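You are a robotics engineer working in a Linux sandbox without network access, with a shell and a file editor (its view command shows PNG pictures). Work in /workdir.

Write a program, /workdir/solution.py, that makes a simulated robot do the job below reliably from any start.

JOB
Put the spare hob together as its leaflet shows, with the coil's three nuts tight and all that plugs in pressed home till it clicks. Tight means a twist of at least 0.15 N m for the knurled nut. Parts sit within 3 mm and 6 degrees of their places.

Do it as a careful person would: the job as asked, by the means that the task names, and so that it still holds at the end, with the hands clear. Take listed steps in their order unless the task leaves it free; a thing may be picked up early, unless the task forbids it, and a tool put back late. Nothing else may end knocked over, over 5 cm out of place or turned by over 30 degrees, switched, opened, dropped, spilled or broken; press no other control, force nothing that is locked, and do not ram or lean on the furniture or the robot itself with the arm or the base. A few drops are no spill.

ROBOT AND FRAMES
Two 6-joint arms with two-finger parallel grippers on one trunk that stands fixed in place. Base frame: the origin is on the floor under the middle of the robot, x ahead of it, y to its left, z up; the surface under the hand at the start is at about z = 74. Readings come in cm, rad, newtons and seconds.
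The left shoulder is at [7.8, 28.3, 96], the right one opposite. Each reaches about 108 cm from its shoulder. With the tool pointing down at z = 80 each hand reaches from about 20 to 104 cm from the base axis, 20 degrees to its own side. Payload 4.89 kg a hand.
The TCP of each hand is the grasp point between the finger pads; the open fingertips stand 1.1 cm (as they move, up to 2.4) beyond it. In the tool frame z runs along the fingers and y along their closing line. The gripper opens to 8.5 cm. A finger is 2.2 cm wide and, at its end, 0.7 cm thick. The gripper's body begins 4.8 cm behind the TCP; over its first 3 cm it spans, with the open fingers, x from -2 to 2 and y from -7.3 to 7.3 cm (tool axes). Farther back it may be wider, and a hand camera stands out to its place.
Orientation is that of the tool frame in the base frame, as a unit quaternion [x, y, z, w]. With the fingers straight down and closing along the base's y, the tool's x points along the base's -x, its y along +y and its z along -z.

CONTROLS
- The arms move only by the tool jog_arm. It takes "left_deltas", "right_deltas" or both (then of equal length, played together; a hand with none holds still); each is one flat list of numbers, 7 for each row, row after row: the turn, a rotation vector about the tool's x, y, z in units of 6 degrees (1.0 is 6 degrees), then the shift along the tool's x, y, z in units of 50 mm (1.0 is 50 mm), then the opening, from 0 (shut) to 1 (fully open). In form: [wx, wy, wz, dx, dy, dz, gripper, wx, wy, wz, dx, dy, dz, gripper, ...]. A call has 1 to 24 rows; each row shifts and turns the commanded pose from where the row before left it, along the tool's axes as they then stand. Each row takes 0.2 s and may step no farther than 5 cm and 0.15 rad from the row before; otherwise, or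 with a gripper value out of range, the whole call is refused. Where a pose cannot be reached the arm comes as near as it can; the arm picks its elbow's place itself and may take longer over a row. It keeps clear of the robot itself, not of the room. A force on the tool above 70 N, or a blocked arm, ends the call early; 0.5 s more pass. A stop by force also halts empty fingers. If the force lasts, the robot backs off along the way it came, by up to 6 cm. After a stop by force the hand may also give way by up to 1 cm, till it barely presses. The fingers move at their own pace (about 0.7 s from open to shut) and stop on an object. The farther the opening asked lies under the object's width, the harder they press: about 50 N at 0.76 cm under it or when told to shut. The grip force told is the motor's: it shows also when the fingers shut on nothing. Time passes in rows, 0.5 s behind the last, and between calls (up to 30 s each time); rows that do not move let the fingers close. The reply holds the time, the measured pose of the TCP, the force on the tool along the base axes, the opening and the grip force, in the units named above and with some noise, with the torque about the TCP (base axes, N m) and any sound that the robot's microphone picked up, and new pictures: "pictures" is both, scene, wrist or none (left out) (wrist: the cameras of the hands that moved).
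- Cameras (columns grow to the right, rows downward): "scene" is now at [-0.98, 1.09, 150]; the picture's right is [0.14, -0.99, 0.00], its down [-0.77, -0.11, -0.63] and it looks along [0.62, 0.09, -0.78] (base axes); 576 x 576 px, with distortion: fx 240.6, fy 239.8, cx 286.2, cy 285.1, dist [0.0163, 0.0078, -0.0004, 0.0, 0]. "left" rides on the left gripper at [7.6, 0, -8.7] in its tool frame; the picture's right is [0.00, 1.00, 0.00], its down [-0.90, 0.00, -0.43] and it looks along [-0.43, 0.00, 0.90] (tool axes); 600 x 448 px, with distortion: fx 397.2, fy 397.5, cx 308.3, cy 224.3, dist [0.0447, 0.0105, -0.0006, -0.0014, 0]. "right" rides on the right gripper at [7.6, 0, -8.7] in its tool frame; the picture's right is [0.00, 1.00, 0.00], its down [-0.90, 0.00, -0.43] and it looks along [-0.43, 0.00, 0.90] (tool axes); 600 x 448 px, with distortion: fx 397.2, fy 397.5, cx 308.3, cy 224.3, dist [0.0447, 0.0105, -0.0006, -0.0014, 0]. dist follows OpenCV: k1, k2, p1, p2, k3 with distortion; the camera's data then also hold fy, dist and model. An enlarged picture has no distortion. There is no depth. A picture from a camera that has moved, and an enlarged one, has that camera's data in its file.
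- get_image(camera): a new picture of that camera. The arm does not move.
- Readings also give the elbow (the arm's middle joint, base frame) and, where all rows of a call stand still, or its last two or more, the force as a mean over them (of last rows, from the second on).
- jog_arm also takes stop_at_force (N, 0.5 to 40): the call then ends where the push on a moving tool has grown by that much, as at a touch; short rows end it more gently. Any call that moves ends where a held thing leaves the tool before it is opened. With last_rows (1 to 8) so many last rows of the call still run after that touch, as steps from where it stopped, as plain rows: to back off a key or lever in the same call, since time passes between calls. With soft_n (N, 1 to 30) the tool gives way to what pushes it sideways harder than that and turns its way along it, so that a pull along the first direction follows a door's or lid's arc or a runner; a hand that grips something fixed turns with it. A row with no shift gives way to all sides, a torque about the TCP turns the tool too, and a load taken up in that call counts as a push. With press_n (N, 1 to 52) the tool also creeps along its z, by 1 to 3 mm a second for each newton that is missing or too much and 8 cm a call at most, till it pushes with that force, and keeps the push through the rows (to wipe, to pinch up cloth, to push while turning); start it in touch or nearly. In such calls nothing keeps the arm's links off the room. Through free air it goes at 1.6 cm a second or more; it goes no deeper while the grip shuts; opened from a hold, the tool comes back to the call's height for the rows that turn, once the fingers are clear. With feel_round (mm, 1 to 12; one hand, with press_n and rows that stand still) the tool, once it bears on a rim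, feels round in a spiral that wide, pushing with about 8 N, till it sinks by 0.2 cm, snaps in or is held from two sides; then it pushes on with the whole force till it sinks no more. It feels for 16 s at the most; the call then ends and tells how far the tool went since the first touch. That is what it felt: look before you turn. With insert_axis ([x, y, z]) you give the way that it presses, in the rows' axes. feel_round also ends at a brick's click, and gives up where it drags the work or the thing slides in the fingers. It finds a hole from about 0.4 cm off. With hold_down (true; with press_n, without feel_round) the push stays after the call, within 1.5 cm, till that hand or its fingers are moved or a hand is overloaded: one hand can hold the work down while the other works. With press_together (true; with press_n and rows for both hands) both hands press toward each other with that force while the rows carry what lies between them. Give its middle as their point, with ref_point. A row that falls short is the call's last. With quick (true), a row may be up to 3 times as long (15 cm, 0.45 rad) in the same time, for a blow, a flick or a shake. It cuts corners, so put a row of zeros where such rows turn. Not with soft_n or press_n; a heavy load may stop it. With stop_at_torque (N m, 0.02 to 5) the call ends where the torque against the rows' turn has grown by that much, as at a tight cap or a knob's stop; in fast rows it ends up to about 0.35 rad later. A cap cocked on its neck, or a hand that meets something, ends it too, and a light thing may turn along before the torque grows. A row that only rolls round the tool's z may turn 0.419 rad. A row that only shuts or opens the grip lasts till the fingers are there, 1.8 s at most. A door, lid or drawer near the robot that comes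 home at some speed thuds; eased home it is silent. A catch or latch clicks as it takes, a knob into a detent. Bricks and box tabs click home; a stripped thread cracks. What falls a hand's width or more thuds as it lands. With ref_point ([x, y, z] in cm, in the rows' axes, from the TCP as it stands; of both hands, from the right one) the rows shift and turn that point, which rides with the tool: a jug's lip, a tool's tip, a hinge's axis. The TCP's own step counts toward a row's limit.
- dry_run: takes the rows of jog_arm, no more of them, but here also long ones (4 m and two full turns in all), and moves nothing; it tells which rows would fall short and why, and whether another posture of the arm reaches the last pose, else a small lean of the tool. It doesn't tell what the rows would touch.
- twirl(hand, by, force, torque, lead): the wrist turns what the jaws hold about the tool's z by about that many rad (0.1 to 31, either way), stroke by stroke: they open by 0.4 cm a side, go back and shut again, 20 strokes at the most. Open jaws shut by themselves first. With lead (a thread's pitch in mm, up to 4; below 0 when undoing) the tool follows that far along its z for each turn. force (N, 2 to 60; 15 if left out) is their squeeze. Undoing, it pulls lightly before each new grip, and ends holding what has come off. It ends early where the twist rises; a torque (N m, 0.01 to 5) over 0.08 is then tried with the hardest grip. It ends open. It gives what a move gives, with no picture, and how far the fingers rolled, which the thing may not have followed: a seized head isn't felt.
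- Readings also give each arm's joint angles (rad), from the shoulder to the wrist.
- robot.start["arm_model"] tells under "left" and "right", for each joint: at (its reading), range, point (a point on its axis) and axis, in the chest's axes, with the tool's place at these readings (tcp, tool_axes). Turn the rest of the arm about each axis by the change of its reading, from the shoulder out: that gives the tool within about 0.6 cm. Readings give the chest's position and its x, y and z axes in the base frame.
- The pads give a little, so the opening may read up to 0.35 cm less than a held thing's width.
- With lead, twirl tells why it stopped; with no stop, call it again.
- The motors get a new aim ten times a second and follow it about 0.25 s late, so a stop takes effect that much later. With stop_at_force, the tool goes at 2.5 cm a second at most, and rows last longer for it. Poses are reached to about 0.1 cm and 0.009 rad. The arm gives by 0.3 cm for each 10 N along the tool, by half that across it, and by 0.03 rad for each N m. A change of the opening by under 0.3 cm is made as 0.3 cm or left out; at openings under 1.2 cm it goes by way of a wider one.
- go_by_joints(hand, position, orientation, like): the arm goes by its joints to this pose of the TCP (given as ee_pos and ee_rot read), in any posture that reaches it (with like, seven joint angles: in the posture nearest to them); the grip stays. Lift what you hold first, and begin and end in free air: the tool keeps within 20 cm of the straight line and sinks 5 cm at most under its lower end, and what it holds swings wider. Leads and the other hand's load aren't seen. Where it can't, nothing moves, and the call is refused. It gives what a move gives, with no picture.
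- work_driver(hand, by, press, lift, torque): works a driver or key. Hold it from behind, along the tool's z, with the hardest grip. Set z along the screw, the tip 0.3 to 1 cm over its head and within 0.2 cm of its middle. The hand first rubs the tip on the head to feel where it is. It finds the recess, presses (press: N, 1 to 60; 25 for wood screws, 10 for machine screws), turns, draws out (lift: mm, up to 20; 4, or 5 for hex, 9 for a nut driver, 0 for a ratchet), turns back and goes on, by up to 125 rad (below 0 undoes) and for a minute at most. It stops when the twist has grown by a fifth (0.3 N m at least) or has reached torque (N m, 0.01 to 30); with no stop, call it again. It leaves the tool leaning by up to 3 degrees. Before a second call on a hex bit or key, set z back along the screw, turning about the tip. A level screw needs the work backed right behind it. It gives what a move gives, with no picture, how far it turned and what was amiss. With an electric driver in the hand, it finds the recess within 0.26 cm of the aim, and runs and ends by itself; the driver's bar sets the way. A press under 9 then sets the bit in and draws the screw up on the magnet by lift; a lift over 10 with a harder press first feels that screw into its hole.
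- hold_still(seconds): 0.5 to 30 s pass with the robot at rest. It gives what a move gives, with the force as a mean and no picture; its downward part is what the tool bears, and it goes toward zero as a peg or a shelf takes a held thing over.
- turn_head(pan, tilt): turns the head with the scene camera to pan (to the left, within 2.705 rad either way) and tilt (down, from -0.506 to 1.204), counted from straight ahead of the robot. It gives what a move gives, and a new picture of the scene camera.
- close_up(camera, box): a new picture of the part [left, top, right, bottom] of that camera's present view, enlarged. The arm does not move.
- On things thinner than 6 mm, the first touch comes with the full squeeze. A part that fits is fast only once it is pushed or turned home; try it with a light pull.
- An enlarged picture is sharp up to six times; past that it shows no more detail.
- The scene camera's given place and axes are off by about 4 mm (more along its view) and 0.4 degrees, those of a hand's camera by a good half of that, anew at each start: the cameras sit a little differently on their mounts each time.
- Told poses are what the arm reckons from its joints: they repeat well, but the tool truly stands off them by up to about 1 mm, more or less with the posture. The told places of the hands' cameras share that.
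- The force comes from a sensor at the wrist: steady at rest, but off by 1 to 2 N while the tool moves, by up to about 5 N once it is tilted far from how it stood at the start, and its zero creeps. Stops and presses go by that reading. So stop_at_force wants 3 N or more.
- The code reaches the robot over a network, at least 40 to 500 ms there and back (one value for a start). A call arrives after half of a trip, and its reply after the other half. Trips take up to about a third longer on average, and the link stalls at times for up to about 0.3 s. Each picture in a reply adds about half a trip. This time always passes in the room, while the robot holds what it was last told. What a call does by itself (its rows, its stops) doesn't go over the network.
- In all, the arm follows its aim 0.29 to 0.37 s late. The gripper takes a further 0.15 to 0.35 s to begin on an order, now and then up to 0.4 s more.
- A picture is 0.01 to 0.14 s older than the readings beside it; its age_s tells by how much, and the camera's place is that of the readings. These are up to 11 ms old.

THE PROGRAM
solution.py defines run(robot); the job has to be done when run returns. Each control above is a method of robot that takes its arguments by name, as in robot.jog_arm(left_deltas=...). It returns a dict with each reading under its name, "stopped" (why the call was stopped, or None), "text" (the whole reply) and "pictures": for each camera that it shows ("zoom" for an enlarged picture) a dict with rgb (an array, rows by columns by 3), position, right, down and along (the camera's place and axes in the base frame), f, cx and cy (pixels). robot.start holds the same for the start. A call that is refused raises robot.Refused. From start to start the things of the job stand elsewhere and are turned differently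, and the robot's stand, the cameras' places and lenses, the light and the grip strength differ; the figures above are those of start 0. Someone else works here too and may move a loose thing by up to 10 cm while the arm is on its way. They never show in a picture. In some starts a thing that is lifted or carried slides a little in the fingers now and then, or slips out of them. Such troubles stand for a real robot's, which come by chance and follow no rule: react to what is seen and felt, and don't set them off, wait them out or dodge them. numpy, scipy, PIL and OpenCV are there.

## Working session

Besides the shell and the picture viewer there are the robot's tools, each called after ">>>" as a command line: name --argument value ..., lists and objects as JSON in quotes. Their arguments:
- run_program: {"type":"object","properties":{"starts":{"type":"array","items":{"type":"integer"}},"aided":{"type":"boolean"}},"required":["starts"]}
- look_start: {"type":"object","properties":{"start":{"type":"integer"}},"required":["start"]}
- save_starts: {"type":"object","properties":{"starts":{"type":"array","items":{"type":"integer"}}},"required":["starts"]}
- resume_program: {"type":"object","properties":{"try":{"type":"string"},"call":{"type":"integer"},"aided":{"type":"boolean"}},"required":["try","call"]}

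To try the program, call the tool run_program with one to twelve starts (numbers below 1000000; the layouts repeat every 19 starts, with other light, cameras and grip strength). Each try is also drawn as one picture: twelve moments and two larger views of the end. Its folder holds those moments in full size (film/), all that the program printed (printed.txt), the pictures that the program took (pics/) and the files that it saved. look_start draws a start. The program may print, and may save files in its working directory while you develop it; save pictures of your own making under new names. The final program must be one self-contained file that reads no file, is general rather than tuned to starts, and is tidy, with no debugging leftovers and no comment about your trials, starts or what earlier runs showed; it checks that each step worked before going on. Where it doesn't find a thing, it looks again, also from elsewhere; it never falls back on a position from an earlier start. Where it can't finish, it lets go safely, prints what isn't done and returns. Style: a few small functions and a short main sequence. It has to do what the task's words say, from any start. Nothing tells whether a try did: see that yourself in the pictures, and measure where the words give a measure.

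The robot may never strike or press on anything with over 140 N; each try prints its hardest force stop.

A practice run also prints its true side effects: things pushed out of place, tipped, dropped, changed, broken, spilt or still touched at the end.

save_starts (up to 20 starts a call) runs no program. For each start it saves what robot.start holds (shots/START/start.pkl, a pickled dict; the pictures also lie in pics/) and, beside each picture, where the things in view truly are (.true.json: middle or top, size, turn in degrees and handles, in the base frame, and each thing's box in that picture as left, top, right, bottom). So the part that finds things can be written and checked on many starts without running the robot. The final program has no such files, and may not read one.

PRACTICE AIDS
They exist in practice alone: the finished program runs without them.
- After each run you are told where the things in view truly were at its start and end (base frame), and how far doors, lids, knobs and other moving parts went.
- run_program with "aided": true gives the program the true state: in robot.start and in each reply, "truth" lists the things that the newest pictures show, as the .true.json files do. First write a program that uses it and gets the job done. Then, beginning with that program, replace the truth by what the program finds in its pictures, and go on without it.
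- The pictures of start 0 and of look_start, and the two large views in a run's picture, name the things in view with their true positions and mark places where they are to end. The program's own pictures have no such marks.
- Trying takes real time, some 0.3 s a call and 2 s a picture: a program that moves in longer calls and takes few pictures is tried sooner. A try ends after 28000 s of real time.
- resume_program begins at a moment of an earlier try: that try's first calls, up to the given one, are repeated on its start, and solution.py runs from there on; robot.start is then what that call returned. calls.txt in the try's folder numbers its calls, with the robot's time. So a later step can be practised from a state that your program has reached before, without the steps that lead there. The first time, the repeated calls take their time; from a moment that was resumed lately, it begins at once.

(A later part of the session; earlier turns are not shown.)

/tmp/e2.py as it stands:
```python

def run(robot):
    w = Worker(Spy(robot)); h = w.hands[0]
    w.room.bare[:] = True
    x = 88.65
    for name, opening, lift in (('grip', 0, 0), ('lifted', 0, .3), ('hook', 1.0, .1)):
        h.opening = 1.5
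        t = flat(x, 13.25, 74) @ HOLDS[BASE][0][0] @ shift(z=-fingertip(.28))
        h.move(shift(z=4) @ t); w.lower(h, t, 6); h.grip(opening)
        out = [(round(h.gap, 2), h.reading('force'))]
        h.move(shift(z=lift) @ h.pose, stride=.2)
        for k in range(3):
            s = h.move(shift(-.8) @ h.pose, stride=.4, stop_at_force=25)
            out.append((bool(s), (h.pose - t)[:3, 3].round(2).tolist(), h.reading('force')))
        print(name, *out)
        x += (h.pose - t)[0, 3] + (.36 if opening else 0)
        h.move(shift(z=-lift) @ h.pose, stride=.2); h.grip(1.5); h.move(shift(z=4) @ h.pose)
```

```bash
cd /workdir && cat src/30_hand.py src/35_kinds.py
```

```text
# ---------------------------------------------------------------- the arms

WIDE = 8.5
DOWN = turn(Y * 180)
CAMERA = shift(7.6, 0, -8.7) @ turn(Y * -25.6) @ turn(Z * 90)


def fingertip(gap):
    """How far the fingertips stand beyond the TCP."""
    return np.sqrt(5.75 ** 2 - (gap / 2 - 0.567) ** 2) - 3.3


def fingers(gap):
    """Pads, their backing and the knuckles, in the tool's axes."""
    tip = fingertip(gap)
    return [box(0, side * (gap / 2 + out), tip - far, tip - near, length, width) for side in (-1, 1)
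            for out, far, near, length, width in ((0.35, 3.8, 0, 2.2, 0.7), (1.0, 4, 0.6, 1.4, 0.7),
                                                  (1.5, 7, 4, 2.8, 3.0))]


@functools.lru_cache(None)
def hand_points(width, play, margin):
    """Points round a hand whose fingers move between a width and so much play a side, with a margin."""
    tip, out, wide = fingertip(width), play + margin, 2 * margin + 0.8
    pads = [box(0, side * (width + out + thick) / 2, tip - far, tip - near, length + 2 * margin, out + thick)
            for side in (-1, 1) for thick, far, near, length in ((0.7, 3.8, 0, 2.2), (1.35, 4.3, 0.6, 1.4))]
    spans = np.linspace(width + 2 * out + 6, max(13.2, width + 6) + wide, 5)
    levels = np.linspace(tip - 4.2, -7, 5)
    body = [*(box(0, 0, level - 1.3, level, 2.7 + wide, span) for level, span in zip(levels, spans)),
            box(0, 0, -9, -4.5, 4 + wide, 8), rod(0, 0, -20, -8, 7.5 + wide),
            box(8.2, 0, -11.9, -7.8, 3.4 + wide, 2.8 + wide), box(-4.2, 0, -12.5, -7.7, 2.4 + wide, 4 + wide)]
    return np.vstack([skin(pads, 0.45), skin(body, 1.3)])


def finger_edges(gap):
    tip, edges = fingertip(gap), []
    for side in (-1, 1):
        for x, ends in ((1.092, [(0.652, 0.46), (0.652, 3.5)]), (1.092, [(0.146, 1.1), (0.146, 3.5)]),
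                        (1.092, [(0.1, 0.36), (0.55, 0.36)]), (1.092, [(0.2, 3.768), (0.55, 3.768)]),
                        (-1.092, [(-0.009, 0.8), (-0.009, 3.4)])):
            edges.append(segment(*(np.array([x, side * (gap / 2 + out), tip - back]) for out, back in ends), 0.07))
    return Shape(marks=edges)


def posture(sign, pose):
    """The three wrist joints' places and the last joint's roll for a tool pose; None where it is out of reach."""
    shoulder = np.array([6, 42 * sign, 96])
    last = pose[:3, 3] - 24.18 * pose[:3, 2]
    out = last - shoulder
    if norm(out[:2]) < 25:
        return None
    heading = np.arctan2(out[1], out[0]) + sign * np.arcsin(13.4 / norm(out[:2]))
    across = np.array([-np.sin(heading), np.cos(heading), 0])
    link = np.array([-pose[2, 2] * across[1], pose[2, 2] * across[0], pose[0, 2] * across[1] - pose[1, 2] * across[0]])
    link /= norm(link)
    middle = last - 10.03 * link
    first = middle + 12.7 * sign * across
    if not 22 < norm(first - shoulder) < 81.2:
        return None
    return np.array([first, middle, last]), np.degrees(np.arctan2(link @ pose[:3, 1], -link @ pose[:3, 0]))


def eyeing(point, distance, yaw, slant):
    """The tool pose whose camera looks at a point, heading along yaw and slanting so far from straight down."""
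    return flat(*point, yaw) @ turn(Y * (180 - slant)) @ turn(Z * 90) @ shift(z=-distance) @ inv(CAMERA)


class Hand:
    """One arm with its gripper and its camera."""

    def __init__(self, robot, side, sign):
        self.robot, self.side, self.sign = robot, side, sign
        self.reply, self.opening = robot.start, WIDE
        self.lens = robot.start["pictures"][side]
        self.mount = np.eye(4)
        self.clicked = False

    def reading(self, name):
        return self.reply[f"{self.side}_{name}"]

    @property
    def gap(self):
        return self.reading("finger_gap")

    @property
    def pose(self):
        pose = shift(*self.reading("ee_pos"))
        pose[:3, :3] = Rotation.from_quat(self.reading("ee_rot")).as_matrix()
        return pose

    def give(self):
        """How far the arm has to be aimed past a touch for each newton of a push straight down.

        It is twice as soft along the tool as across it.
        """
        way = -Z - self.pose[2, 2] * self.pose[:3, 2]
        return -0.05 * way / way[2]

    def order(self, control, **arguments):
        self.reply = getattr(self.robot, control)(**arguments)
        self.clicked |= bool(re.search("heard:.*(snap|click)", self.reply["text"]))
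        if "left the tool" in str(self.reply["stopped"]):
            raise Slip(f"something slipped out of the {self.side} hand")
        return self.reply["stopped"]

    def jog(self, poses, **options):
        """Run through these poses, one to a row. Returns why it stopped early, if it did."""
        steps = [inv(before) @ after for before, after in zip([self.pose] + poses, poses)]
        rows = np.array([[*turn_of(step) / 6, *step[:3, 3] / 5, self.opening / WIDE] for step in steps])
        for first in range(0, len(rows), 24):
            deltas = {f"{self.side}_deltas": rows[first:first + 24].ravel().tolist()}
            if self.order("jog_arm", pictures="none", **deltas, **options):
                return self.reply["stopped"]
        return None

    def way(self, start, end, stride):
        """Poses on a straight line, rolling the way round that the last joint allows."""
        postures = [posture(self.sign, pose) for pose in (start, end)]
        roll, end_roll = [found[1] for found in postures] if all(postures) else (0, 0)
        swing = turn_of(turn(Z * roll) @ inv(start) @ end @ turn(Z * -end_roll))
        offset = end[:3, 3] - start[:3, 3]
        count = int(max(norm(offset) / stride, (norm(swing) + abs(end_roll - roll)) / min(8, 3 * stride))) + 1
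        return [shift(*share * offset) @ start @ turn(Z * -roll) @ turn(share * swing)
                @ turn(Z * (roll + share * (end_roll - roll))) for share in np.arange(1, count + 1) / count]

    def move(self, *targets, stride=4.0, **options):
        poses = []
        for start, end in zip((self.pose,) + targets, targets):
            poses += poses[-1:] + self.way(start, end, stride)
        return self.jog(poses, **options)

    def settle(self, target):
        """Come as near to a pose as the arm can be aimed."""
        for _ in range(3):
            if abs(target[:3, 3] - self.pose[:3, 3]).max() < 0.06 and norm(turn_of(inv(self.pose) @ target)) < 0.35:
                return
            self.move(target, stride=1.0)

    def grip(self, opening):
        self.opening = float(np.clip(opening, 0, WIDE))
        self.jog([self.pose] * 2)

    def look(self, points=None):
        """A picture of the hand's camera, enlarged to these points."""
        size = np.array(self.lens["rgb"].shape[1::-1])
        low, high = np.zeros(2), size
        if points is not None:
            local = apply(inv(self.pose @ CAMERA), points)
            pixels = [self.lens["cx"], self.lens["cy"]] + self.lens["f"] * local[:, :2] / np.maximum(local[:, 2:], 1)
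            low = np.clip(pixels.min(0) - 15, 0, size - 100)
            high = np.clip(pixels.max(0) + 15, low + 100, size)
        picture = self.robot.close_up(camera=self.side, box=[int(edge) for edge in (*low, *high)])["pictures"]["zoom"]
        return View(picture, self.mount, [(self.pose, fingers(self.gap))])

    def calibrate(self):
        """Find how the camera really sits on the hand, from where it sees the fingers."""
        steps = []
        for opening in (4, 6, WIDE):
            self.grip(opening)
            edges = finger_edges(self.gap)
            view = self.look(apply(self.pose, edges.edges[:, :3])).within(self.pose)
            view.screens = []
            seen, _ = search([view], edges, [shift(z=z) for z in np.arange(-0.8, 0.81, 0.1)], 0.8, 0.04)[0]
            seen, score = fit([view], edges, seen, np.array([0.3, 0.3, 0.3, 0.6, 0.6, 0.6]), (0.08, 0.06, 0.05, 0.04))
            if score > 0.75:
                error = inv(view.pose) @ inv(seen) @ view.pose
                steps.append([*error[:3, 3], *turn_of(error)])
        if steps:
            self.mount = self.mount @ nudged(np.eye(4), np.mean(steps, 0))
        return bool(steps)


# ---------------------------------------------------------------- the hob's parts

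def plug(length, width, height, spacing):
    """A block with two pin holes in its underside."""
    return Shape([box(0, 0, 0, height, length, width)], [circle(side * spacing / 2, 0, 0, 0.35) for side in (-1, 1)])


def lug(x, y):
    """The edges of one of the coil's arms, which has its hole at x, y."""
    hole, out = np.array([x, y, 0.43]), np.array([x, y, 0]) / np.hypot(x, y)
    across = np.cross(Z, out)
    sides = [segment(hole + side * across + (6.3 - np.hypot(x, y)) * out, hole + side * across + 0.4 * out, 0.2)
             for side in (-1, 1)]
    return np.vstack([circle(*hole, 0.7, 0.06), *sides])


UPRIGHT = np.eye(4)


class Kind:
    """A sort of part. Its axes stand in the middle of its underside, with x along its length.

    tint: its brightness, red over green and green over blue, as logarithms against the table's.
    colours: those of the patches that give it away in a picture, and size: how wide such a patch is.
    period: the turn about z after which it looks the same (0 for a round part).
    tips: the turns, from upright, in which it may lie after a fall. It may be laid out in the first few, too (laid).
    rough: a simpler shape to begin a search with.
    """

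    def __init__(self, name, shape, tint, colours=(), size=(0, 0), period=0, tips=(X * 90,), laid=0, rough=None):
        self.name, self.shape, self.tint, self.colours, self.size = name, shape, tint, colours, size
        self.period, self.tips, self.laid, self.rough = period, tips, laid, rough or shape

    def rests(self, count=None):
        """Its poses on the level 0: upright, and tipped in so many ways."""
        return [shift(z=-self.bottom(pose)) @ pose for pose in (UPRIGHT, *map(turn, self.tips[:count]))]

    def bottom(self, pose):
        return apply(pose, np.vstack(self.shape.hulls))[:, 2].min()

    def matches(self, tint, leeway=1.0):
        return (abs(tint - self.tint) < leeway * np.array([0.9, 0.42, 0.65])).all()


POSTS = [(8.3, 0), (-3.8, 7.5), (-3.8, -7.5)]
SOCKETS = [(-0.6, -6, 1.845, 3.243), (2.9, -6, 1.845, 3.243), (0, 0, 1.447, 2.842), (4, 0, 1.838, 2.217),
           (-4.59, 0, 1.73, 4.54)]
FRAMES = [(-10.19, 0, 2.15, 10.34), (0, 6, 3.36, 3.36), (7.19, -5.6, 2.943, 6.134), (5.8, 6.2, 5.155, 5.155), *SOCKETS]
PINS = [*((x, y + side * apart / 2, 0.7, 0.24) for side in (-1, 1)
          for x, y, apart in ((0, 0, 1.4), (4, 0, 1.0), (-0.6, -6, 1.8), (2.9, -6, 1.8), (-10.19, 0, 8))),
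        (0, 6, 1.7, 0.9), (3.8, 8.2, 1.4, 0.4), (7.8, 4.2, 1.4, 0.4), (7.19, -3.2, 1.0, 0.4), (7.19, -8, 1.0, 0.4)]
BOARD = 1.1
OVER_TIPS, PLUG_TIPS = (X * 90, X * 180), (X * 90, Y * 90, X * 180)

BASE = Kind("base", Shape(
    [rod(x, y, BOARD, BOARD + 4.25, 0.6) for x, y in POSTS],
    [rectangle(-1.6, 0, 0.5, 23.8, 20, 0.5), rectangle(-1.6, 0, BOARD + 0.76, 22.5, 18.8, 0.5)],
    [rectangle(x, y, BOARD, length, width) for x, y, length, width in FRAMES],
    [box(-1.6, 0, 0, 0.9, 23.8, 20), box(-1.6, 0, 0, BOARD, 22.5, 18.8),
     *(rod(x, y, BOARD, BOARD + height, diameter) for x, y, height, diameter in PINS),
     *(box(-4.59, side * 1.475, BOARD, BOARD + 1.56, 1.33, 1.14) for side in (-1, 1)),
     *(box(-1.6 + side * 11.11, 0, 0, BOARD + 0.76, 0.28, 18.8) for side in (-1, 1)),
     *(box(-1.6, side * 9.26, 0, BOARD + 0.76, 22.5, 0.28) for side in (-1, 1))], 0.3), (-1.0, -0.7, 0.5), period=360)
CHOKE = Kind("choke", Shape(
    [rod(0, 0, 0.3, 1.15, 3.0)], [circle(0, 0, 1.4, 2.55), circle(0, 0, 1.4, 1.5)], plain=[rod(0, 0, 0, 1.39, 2.5)]),
    (-1.1, 0.7, 0.9), ["warm"], (2.3, 4.5))
SINK = Kind("heat sink", Shape(
    [box(0, 0, 0, 0.5, 6, 2.8), *(box(0, y, 0.5, 2.4, 3.5, 0.17) for y in np.linspace(-1.315, 1.315, 6))],
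    [circle(side * 2.4, 0, 0.5, 0.5) for side in (-1, 1)], pitch=0.2),
    (-0.2, 0, 0), ["pale", "dark"], (4, 9), 180, OVER_TIPS,
    rough=Shape([box(0, 0, 0, 0.5, 6, 2.8), box(0, 0, 0.5, 2.4, 3.5, 2.8)], pitch=0.2))
FAN = Kind("fan", Shape(
    [box(0, 0, 0, 1.5, 5, 5)], [circle(0, 0, 1.5, 4.4), circle(0, 0, 1.5, 1.8),
                                *(circle(x, y, 1.5, 0.5) for x in (-2, 2) for y in (-2, 2))]),
    (-1.3, 0.05, 0), ["dark"], (4.5, 9), 90)
FILTER = Kind("filter", plug(2.6, 1.2, 1.7, 1.4), (-0.5, 0.2, 1.7), ["warm"], (2, 4.5), 180, PLUG_TIPS, 1)
RELAY = Kind("relay", plug(2.0, 1.6, 1.8, 1.0), (-0.6, -0.5, -0.7), ["blue"], (1.5, 4.5), 180, PLUG_TIPS)
CAPACITOR = Kind("capacitor", plug(3.0, 1.6, 2.2, 1.8), (-1.4, 0.1, 0), ["dark"], (2.5, 5.5), 180, PLUG_TIPS, 1)
CONTROL = Kind("control board", Shape(
    [box(0, 0, 0, 1.2, 10, 1.8), box(0, 0, 1.2, 1.4, 12.4, 3.15), box(-3, 0, 1.4, 4.8, 3.55, 1.95),
     box(4, 0, 1.4, 2.77, 1.6, 1.6), rod(4, 0, 2.77, 6.8, 0.55)], pitch=0.2),
    (-0.7, -0.1, 0.2), ["dark", "pale"], (3, 16), 360, (X * 100, X * -100), 2)
FUSE = Kind("fuse", Shape([lying_rod(0, 0.32, 3.2, 0.64)], [ends_of(lying_rod(0, 0.32, 2.14, 0.64), 0.08)], pitch=0.08),
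            (-0.2, 0, 0), ["pale"], (2.5, 5), 180, ())
CRADLE = Kind("fuse in its cradle", Shape(
    [box(0, 0, -0.88, -0.68, 4.4, 1.8), lying_rod(0, 0.32, 3.2, 0.64),
     *(box(x, y, -0.68, 0.32, 0.6, 0.53) for x in (-1.2, 1.2) for y in (-0.635, 0.635))],
    plain=[box(x, 0, -0.68, 0, 0.6, 1.78) for x in (-1.2, 1.2)]), (-0.1, 0, 0), ["pale"], (2.5, 7), 180)
SPACER = Kind("spacer", Shape([rod(0, 0, 0, 2.8, 1.6)], [circle(0, 0, z, 0.73) for z in (0, 2.8)]),
              (0, 0, 0), ["pale"], (1.2, 5))
COIL = Kind("coil", Shape(
    [rod(0, 0, 1.15, 1.65, 0.55)],
    [circle(0, 0, 1.15, 2.2, 0.15), circle(0, 0, 1.11, 5.95, 0.3), circle(0, 0, 1.11, 12.17, 0.4),
     *(lug(x - 0.8, y) for x, y in POSTS)],
    plain=[rod(0, 0, 0, 1.1, 12.15), *(rod(x - 0.8, y, 0, 0.42, 2.0) for x, y in POSTS)]),
    (-1.3, 0.8, 0.9), period=360, tips=())
NUT = Kind("nut", Shape(
    [rod(0, 0, 0.45, 1.33, 2.14)], [circle(0, 0, 1.4, 0.64, 0.06)], plain=[rod(0, 0, 0, 1.39, 1.3)]),
    (-0.9, 0.45, 1.3), ["warm"], (1.5, 3.5), 0, OVER_TIPS)
RED_CAP = Kind("red cap", Shape([rod(0, 0, 0, 1.12, 1.68)]), (-0.8, 1.2, 0.25), ["warm"], (1.2, 3), 0, OVER_TIPS)
COVER = Kind("cover", Shape(
    [box(10.9, 0, 5.9, 7.4, 2, 20)],
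    [rectangle(0, 0, 5.9, 23.8, 20, 0.5), segment(np.array([-6.18, -10, 5.9]), np.array([-6.18, 10, 5.9]), 0.5),
     circle(-8.6, -4, 5.9, 1.1, 0.2), rectangle(-8.6, 3, 5.9, 1.8, 3.2, 0.3),
     *(circle(1.9, 0, 5.9, diameter, 0.5) for diameter in (13.6, 14.4, 5.5, 6.0)),
     *(rectangle(10.9, y, 7.4, 1.2, 0.4, 0.6) for y in range(-8, 9))],
    plain=[box(0, 0, 0, 5.9, 23.8, 20)], pitch=0.5), (-1.3, 0.2, 0.1), period=360, tips=())
KNOB = Kind("knob", Shape([rod(0, 0, 0, 1.8, 3.14)]), (-1.3, 0.1, 0), ["dark"], (2.5, 5.5), 0, OVER_TIPS)

SMALL = [CHOKE, SINK, FAN, FILTER, RELAY, CAPACITOR, CONTROL, CRADLE, FUSE, SPACER, NUT, RED_CAP, KNOB]
LARGE = [BASE, COVER, COIL]
# Parts that only the holes in their undersides tell up from down: how far apart these are, and how wide.
HOLES = {FILTER: (1.4, 0.35), RELAY: (1.0, 0.35), CAPACITOR: (1.8, 0.35), RED_CAP: (0, 0.55), KNOB: (0, 0.55)}


# A hold: the pose of the fingertips in a part's axes, the width between them and the most that it is good for.
DRAG, CARRY, SEAT = range(3)
ROUND, ACROSS, ALONG = range(0, 360, 30), (0, 180), (90, 270)
TIPPED = (-90, -60, -50, -45, -40, 40, 45, 50, 60, 90)


def holds(point, width, yaws, pitches=(0,), use=SEAT):
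    return [(flat(*point, yaw) @ DOWN @ turn(Y * pitch), width, use) for yaw in yaws for pitch in pitches]


def slanted(point, width, yaws, pitches=(15, 30), use=CARRY, past=0.5):
    """Holds with the pads' lowest corners just past a point."""
    return [(flat(*point, yaw) @ DOWN @ shift(past * side) @ turn(Y * -pitch * side) @ shift(-1.1 * side), width, use)
            for yaw in yaws for pitch in pitches for side in (-1, 1)]


def any_side(point, *widths, past=0.4):
    """Holds that close along x, y or z, where that has a width, with the fingers coming from any side."""
    return [(shift(*point) @ closing @ turn(Y * pitch) @ turn(Z * roll) @ shift(z=past), width, CARRY)
            for closing, width in zip((turn(Z * 90), UPRIGHT, turn(X * 90)), widths) if width
            for pitch in range(0, 360, 15) for roll in ACROSS]


def round_holds(level, low, width, height):
    return (holds((0, 0, level), width, ROUND) + slanted((0, 0, low), width, ROUND, (15, 30, 45))
            + any_side((0, 0, height / 2), width, 0, height))


def plug_holds(length, width, height):
    return (holds((0, 0, height - 1.2), width, ACROSS) + holds((0, 0, height - 1.2), length, ALONG)
            + any_side((0, 0, height / 2), length, width, height))


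def ridge_holds():
    """Holds on the cover's ridge. Off its middle, or leaning over the glass, they only serve to drag it."""
    found = holds((10.9, 0, 6.05), 2.0, ALONG) + slanted((10.9, 0, 5.98), 2.0, ALONG, (10, 20, 30), SEAT, 1.0)
    for y, lean, yaw in itertools.product((0, -7, 7), (0, 9, 17, 25), ALONG):
        sine = np.sin(np.radians(lean))
        found.append((shift(10.95, y, 5.95 + 2 * sine) @ turn(Y * -lean) @ turn(Z * yaw) @ DOWN, 2 + 0.8 * sine, DRAG))
    return found


HOLDS = {
    BASE: [hold for y in (0, -4, 4) for hold in holds((-12.71, y, BOARD + 0.2), 0.28, ALONG, use=DRAG)],
    CHOKE: round_holds(0.3, 0.2, 3.0, 1.4),
    SINK: holds((0, 0, 1.0), 2.8, ACROSS) + any_side((0, 0, 1.1), 0, 2.8, 2.4) + any_side((0, 0, 0.4), 6.0),
    FAN: [hold for z in (0.45, 0.85) for hold in holds((0, 0, z), 5.0, ACROSS + ALONG)] + any_side((0, 0, 0.75), 5, 5),
    FILTER: plug_holds(2.6, 1.2, 1.7),
    RELAY: plug_holds(2.0, 1.6, 1.8),
    CAPACITOR: plug_holds(3.0, 1.6, 2.2),
    CONTROL: holds((-3, 0, 2.8), 1.95, ACROSS) + holds((-3, 0, 3.0), 3.55, ALONG, (-100, -80, *TIPPED, 80, 100), CARRY)
    + holds((-3, 0, 4.8), 3.55, ALONG, (-140, -130, -120, 120, 130, 140), CARRY)
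    + holds((-3, 0, 3.0), 1.95, ACROSS, (-45, -30, -15, 15, 30, 45), CARRY) + any_side((-3, 0, 2.4), 0, 0, 4.8),
    FUSE: [hold for hold in slanted((0, 0, -0.08), 0.64, ACROSS, (30,), SEAT, 0.3) if hold[0][2, 0] > 0]
    + slanted((0, 0, 0.05), 0.64, ACROSS, (0, 15, 30, 45)) + slanted((0, 0, 0.05), 3.2, ALONG, (30, 45), past=0.1),
    SPACER: round_holds(1.3, 1.0, 1.6, 2.8),
    COIL: holds((0, 0, 0.6), 2.2, ROUND) + slanted((0, 0, 0.53), 2.2, ROUND, (8, 15, 25, 35), past=0.3),
    NUT: round_holds(0.85, 0.3, 2.14, 1.4),
    RED_CAP: round_holds(0.3, 0.2, 1.68, 1.12),
    COVER: ridge_holds(),
    KNOB: round_holds(0.4, 0.2, 3.14, 1.8),
}
HOLDS[CRADLE] = [hold for hold in HOLDS[FUSE] if hold[1] < 1]


def off_middle(kind):
    """Further holds, for a part that is hemmed in: with the pads moved sideways as far as they still have it."""
    moved = [(tips @ shift(way), width, CARRY) for tips, width, _ in HOLDS[kind] for way in (-0.65, 0.65, -1.5, 1.5)]
    return [hold for hold in moved if kind not in LARGE
            and abs(apply(inv(hold[0]), kind.shape.middle)[0]) < (1.6 if kind is FUSE else 0.7)]


HOOKS = [flat(12.3 + 0.8 * np.tan(np.radians(pitch)), 0, 6.5) @ turn(Y * (180 - pitch)) @ shift(-1.1) @ turn(Z * roll)
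         for pitch in (30, 40) for roll in ACROSS]

# The parts that plug in, and where a fingertip may press on each.
CLICKING = {FILTER: (0, 0, 1.7), RELAY: (0, 0, 1.8), CAPACITOR: (0, 0, 2.2), CONTROL: (1, 0, 1.4), FUSE: (0, 0, 0.64),
            RED_CAP: (0, 0, 1.12), KNOB: (0, 0, 1.8)}

# The leaflet: each part's x, y, height and turn on the circuit board, in the order of the steps.
STEPS = [(CHOKE, 0, 6, 0, 0), (SINK, 7.19, -5.6, 0, 90), (FAN, 5.8, 6.2, 0, 0),
         (FILTER, 0, 0, 0, 90), (RELAY, 4, 0, 0, 90), (CAPACITOR, -0.6, -6, 0, 90), (CAPACITOR, 2.9, -6, 0, 90),
         (CONTROL, -10.19, 0, 0, -90), (FUSE, -4.59, 0, 1.09, 90),
         *((SPACER, x, y, 0, 0) for x, y in POSTS), (COIL, 0.8, 0, 2.8, 0), *((NUT, x, y, 3.22, 0) for x, y in POSTS),
         (RED_CAP, 0.8, 0, 3.95, 0), (COVER, -1.6, 0, -0.2, 0), (KNOB, -10.19, -4, 5.35, 0)]
```

```bash
cd /workdir && cat tmp/x.py dev/e1.py dev/e2.py dev/dbg.py dev/build.py src/70_main.py
```

```text
def GROUPS(w):
    rng = np.random.default_rng(int(w.hands[0].lens['f'] * 100)); real = w.thread
    ring = [shift(.2 * np.cos(a), .2 * np.sin(a)) for a in np.arange(9) * np.pi / 4]
    cross = [flat(x, y, 0, a) for x, y in ((.15, 0), (0, .15), (-.15, 0), (0, -.15)) for a in (1.2, -1.2)]
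    variants = dict(ring=ring, yaw=[turn(Z * a) for a in (1.5, -1.5)], cross=cross, feel=None)
    def thread(hand, kind, tool):
        if kind is FUSE:
            along = (tool @ inv(w.load.grip))[:3, 0]; off = .33 * rng.choice([-1, 1]); log('OFFSET', off)
            tool = shift(*off * along) @ tool; hand.settle(shift(z=1.0) @ tool)
        if kind is not COIL: return real(hand, kind, tool)
        real(hand, kind, tool); k = 0; home = shift(*(hand.pose - tool)[:2, 3]) @ tool
        for _ in range(30):
            aim = nudged(home, np.r_[rng.normal(0, .07, 2), 0, 0, 0, rng.normal(0, .35)])
            hand.move(shift(z=.8) @ aim, stride=.3); a = w.lower(hand, shift(z=-.3) @ aim, 5) - .3
            if a < .12: log('free', a); continue
            name = list(variants)[k % 4]; k += 1
            if name == 'feel': w.feel(hand, kind)
            else: w.rub(hand, 10, variants[name])
            b = w.lower(hand, shift(z=-.3) @ shift(*(hand.pose - aim)[:2, 3]) @ aim, 5) - .3
            hand.look(); log('TRY', name, a, b, [(t['centre'], t.get('yaw'), t.get('tilt')) for t in TRUTH[-1] if 'coil' in t['name']])
            if k == 16: break
        return True
    w.thread = thread
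    return (8, 9, 10, 11, 12), 0

FROM = None
ONLY = range(19)
DROPS = 0
GROUPS = None
def run(robot):
    t0 = _time.time()
    if FROM: w = restore(robot, f'/workdir/runs/{FROM[0]}/state_{FROM[1]}.pkl')
    else: w = Worker(Spy(robot))
    rng = np.random.default_rng(int(robot.start['left_joint angles'][1] * 1e4 + robot.start['pictures']['left']['f'] * 100) if not FROM else 1)
    due = [False]; real = w.set_on
    def set_on(seat):
        if due[0]:
            due[0] = False; hand = w.load.hand; kind = w.load.thing.kind; big = kind in LARGE
            spot = w.base.pose @ seat
            if rng.random() < .5:
                spot[:2, 3] = spot[:2, 3] + rng.uniform(-3, 3, 2) if big else apply(w.base.pose, [rng.uniform(-15, 6), rng.uniform(-11, 11), 0])[:2]
                spot[2, 3] = 75.1; high, tilt = 80, 0
            else:
                spot = w.load.thing.pose.copy(); high, tilt = rng.uniform(78, 82), rng.uniform(0, 40) * (not big)
            w.carry(spot); hand.move(shift(z=max(0, high - kind.bottom(hand.pose @ inv(w.load.grip)))) @ hand.pose @ turn(Y * tilt))
            hand.grip(hand.gap + 1.5); raise Slip('test drop')
        return real(seat)
    w.set_on = set_on
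    def truth(kind):
        word = kind.name.split()[-1] if kind is not RED_CAP else 'sensor'
        log('TRUTH', {(t['name'], *t['centre'], t.get('yaw'), t.get('tilt')) for ts in TRUTH for t in ts if word in t['name']})
    spot = w.room.spot
    def told_spot(views, kind, *more):
        truth(kind); return spot(views, kind, *more)
    w.room.spot = told_spot
    hunt = w.hunt
    def told_hunt(kind, pose):
        c = _time.process_time(); hunt(kind, pose); truth(kind)
        log('HUNTED', round(_time.process_time() - c), [(*t.middle.round(1).tolist(), t.pose[2, :3].round(1).tolist(), round(float(t.score), 2)) for t in w.room.things if t.kind is kind and t.seat is None])
    w.hunt = told_hunt
    i = -1; only, drops = ONLY, DROPS
    try:
        if not FROM: w.prepare()
        if GROUPS: only, drops = GROUPS(w)
        if drops: w.tighten = lambda hand, tool: [hand.order("twirl", hand=hand.side, by=4, lead=1.0, torque=0.25)] and True
        for i, step in enumerate(STEPS):
            if FROM and i < FROM[1] or i not in only: continue
            dump(w, i); log('real', round(_time.time() - t0), 'cpu', round(_time.process_time()))
            due[0] = rng.random() < drops
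            w.install(step)
        dump(w, 19); print('ALL DONE')
    except Trouble as e: print('GAVE UP', i, e); log('GAVE UP', i, e); dump(w, 'end')
    except robot.Refused as e: print('REFUSED', i, e); log('REFUSED', i, e)
    w.retire()

# natural runs with logs: the real run(), with state dumps
_run, _install, _hunt = run, Worker.install, Worker.hunt
def run(robot):
    global _t0; _t0 = _time.time()
    _run(Spy(robot))
def _told_install(w, step):
    dump(w, next(i for i, s in enumerate(STEPS) if s is step)); log('real', round(_time.time() - _t0), 'cpu', round(_time.process_time()))
    try: _install(w, step)
    except Exception as e: log('GAVE UP', e); dump(w, 'end'); raise
def _told_hunt(w, kind, pose):
    c = _time.process_time(); _hunt(w, kind, pose)
    log('HUNTED', round(_time.process_time() - c), [(*t.middle.round(1).tolist(), t.pose[2, :3].round(1).tolist(), round(float(t.score), 2)) for t in w.room.things if t.kind is kind and t.seat is None])
Worker.install, Worker.hunt = _told_install, _told_hunt

# ---- debugging helpers
import pickle, os, time as _time
np.set_printoptions(precision=2, suppress=True, linewidth=170)
_n = [0]; TRUTH = []
def log(*words):
    with open('log.txt', 'a') as f: print(*[f'{w:.2f}' if isinstance(w, (float, np.floating)) else w for w in words], file=f)
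def shot(name, view, *things):
    _n[0] += 1
    im = (255 * (np.clip(view.rgb[:, :, ::-1], 0, 255) / 255.) ** .75).astype(np.uint8).copy()
    for t in things:
        for u in view.outline(t.kind.shape, t.pose)[1]: cv2.circle(im, tuple((u * 16).astype(int)), 13, (255, 0, 255), -1, cv2.LINE_AA, 4)
    cv2.imwrite(f's{_n[0]:03}_{name}.jpg', im)
    pickle.dump(dict(pose=view.pose, f=view.f, centre=view.centre, png=cv2.imencode('.png', view.rgb.astype(np.uint8))[1], screens=view.screens, things=[(t.kind.name, t.pose) for t in things]), open(f's{_n[0]:03}_{name}.pkl', 'wb'))
    log(f'  [s{_n[0]:03}]')
KN = {k.name: k for k in SMALL + LARGE + [FUSE]}
def loadroom(s):
    th, bare, known, wall, front = pickle.load(open(f'/workdir/tmp/room{s}.pkl', 'rb'))
    room = Room(); room.bare, room.known, room.wall, room.front = bare, known, wall, front
    room.things = [Thing(CRADLE, p @ shift(z=.88), sc) if n == 'cradle' else Thing(KN[n], p, sc) for n, p, sc in th]
    return room

class Spy:
    """counts calls, logs unusual reply lines"""
    def __init__(s, robot, n=0): s.r, s.n, s.start, s.Refused = robot, n, robot.start, robot.Refused
    def __getattr__(s, name):
        def call(**kw):
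            rep = getattr(s.r, name)(**kw); s.n += 1
            if rep.get('truth'): TRUTH.append(rep['truth']); del TRUTH[:-3]
            if name != 'close_up':
                odd = [l for l in rep['text'].split('\n') if l and not l.startswith(('time', 'left_', 'right_', 'chest', 'head pan', 'left joints', 'right joints')) and 'by as much as was asked' not in l and not l.startswith('stops so far')]
                if odd: log(f'   #{s.n}', name, ' / '.join(odd)[:330])
            return rep
        return call
def dump(w, tag):
    r = w.room
    d = dict(n=w.hands[0].robot.n, room={k: v for k, v in r.__dict__.items() if k not in ('things', 'counts', 'spot', 'dropped')}, dropped=[k.name for k in r.dropped], counts={k.name: v for k, v in r.counts.items()},
             things=[{**t.__dict__, 'kind': t.kind.name} for t in r.things],
             hands=[{k: v for k, v in h.__dict__.items() if k != 'robot'} for h in w.hands])
    for h in d['hands']: h['reply'] = {k: v for k, v in h['reply'].items() if k != 'pictures'}
    import gzip; pickle.dump(d, gzip.open(f'state_{tag}.pkl', 'wb', 1)); log(f'== state {tag} at call {d["n"]}')
def restore(robot, path):
    import gzip; d = pickle.load(gzip.open(path, 'rb'))
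    spy = Spy(robot, d['n']); spy.start = dict(robot.start, pictures={h['side']: h['lens'] for h in d['hands']})
    w = Worker(spy); w.room.__dict__.update(d['room']); w.room.counts = {KN[k]: v for k, v in d['counts'].items()}
    w.room.dropped = {KN[k] for k in d.get('dropped', [])}
    for t in d['things']:
        th = Thing(None, None); th.__dict__.update(t); th.kind = KN[t['kind']]; w.room.things.append(th)
    for h, e in zip(w.hands, d['hands']): h.__dict__.update(e)
    w.base = next(t for t in w.room.things if t.kind is BASE); w.base.settle(UPRIGHT)
    return w
# usage: build.py [extra files...]  -> solution.py ; modules named on the command line with a leading '-' are left out
import sys,glob,os
skip=[a[1:] for a in sys.argv[1:] if a.startswith('-')]
files=[f for f in sorted(glob.glob('/workdir/src/*.py')) if not any(os.path.basename(f).startswith(s) for s in skip)]+[a for a in sys.argv[1:] if not a.startswith('-')]
src=''.join(open(f).read() for f in files)
compile(src,'solution.py','exec')
open('/workdir/solution.py','w').write(src); print(len(src.splitlines()),'lines')


def run(robot):
    worker, to_do = Worker(robot), list(STEPS)
    try:
        worker.prepare()
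        while to_do:
            worker.install(to_do[0])
            to_do.pop(0)
        print("The hob is put together.")
    except (Trouble, robot.Refused) as trouble:
        print(f"Stopped: {trouble}. Not put in: {', '.join(step[0].name for step in to_do)}.")
    worker.retire()
```

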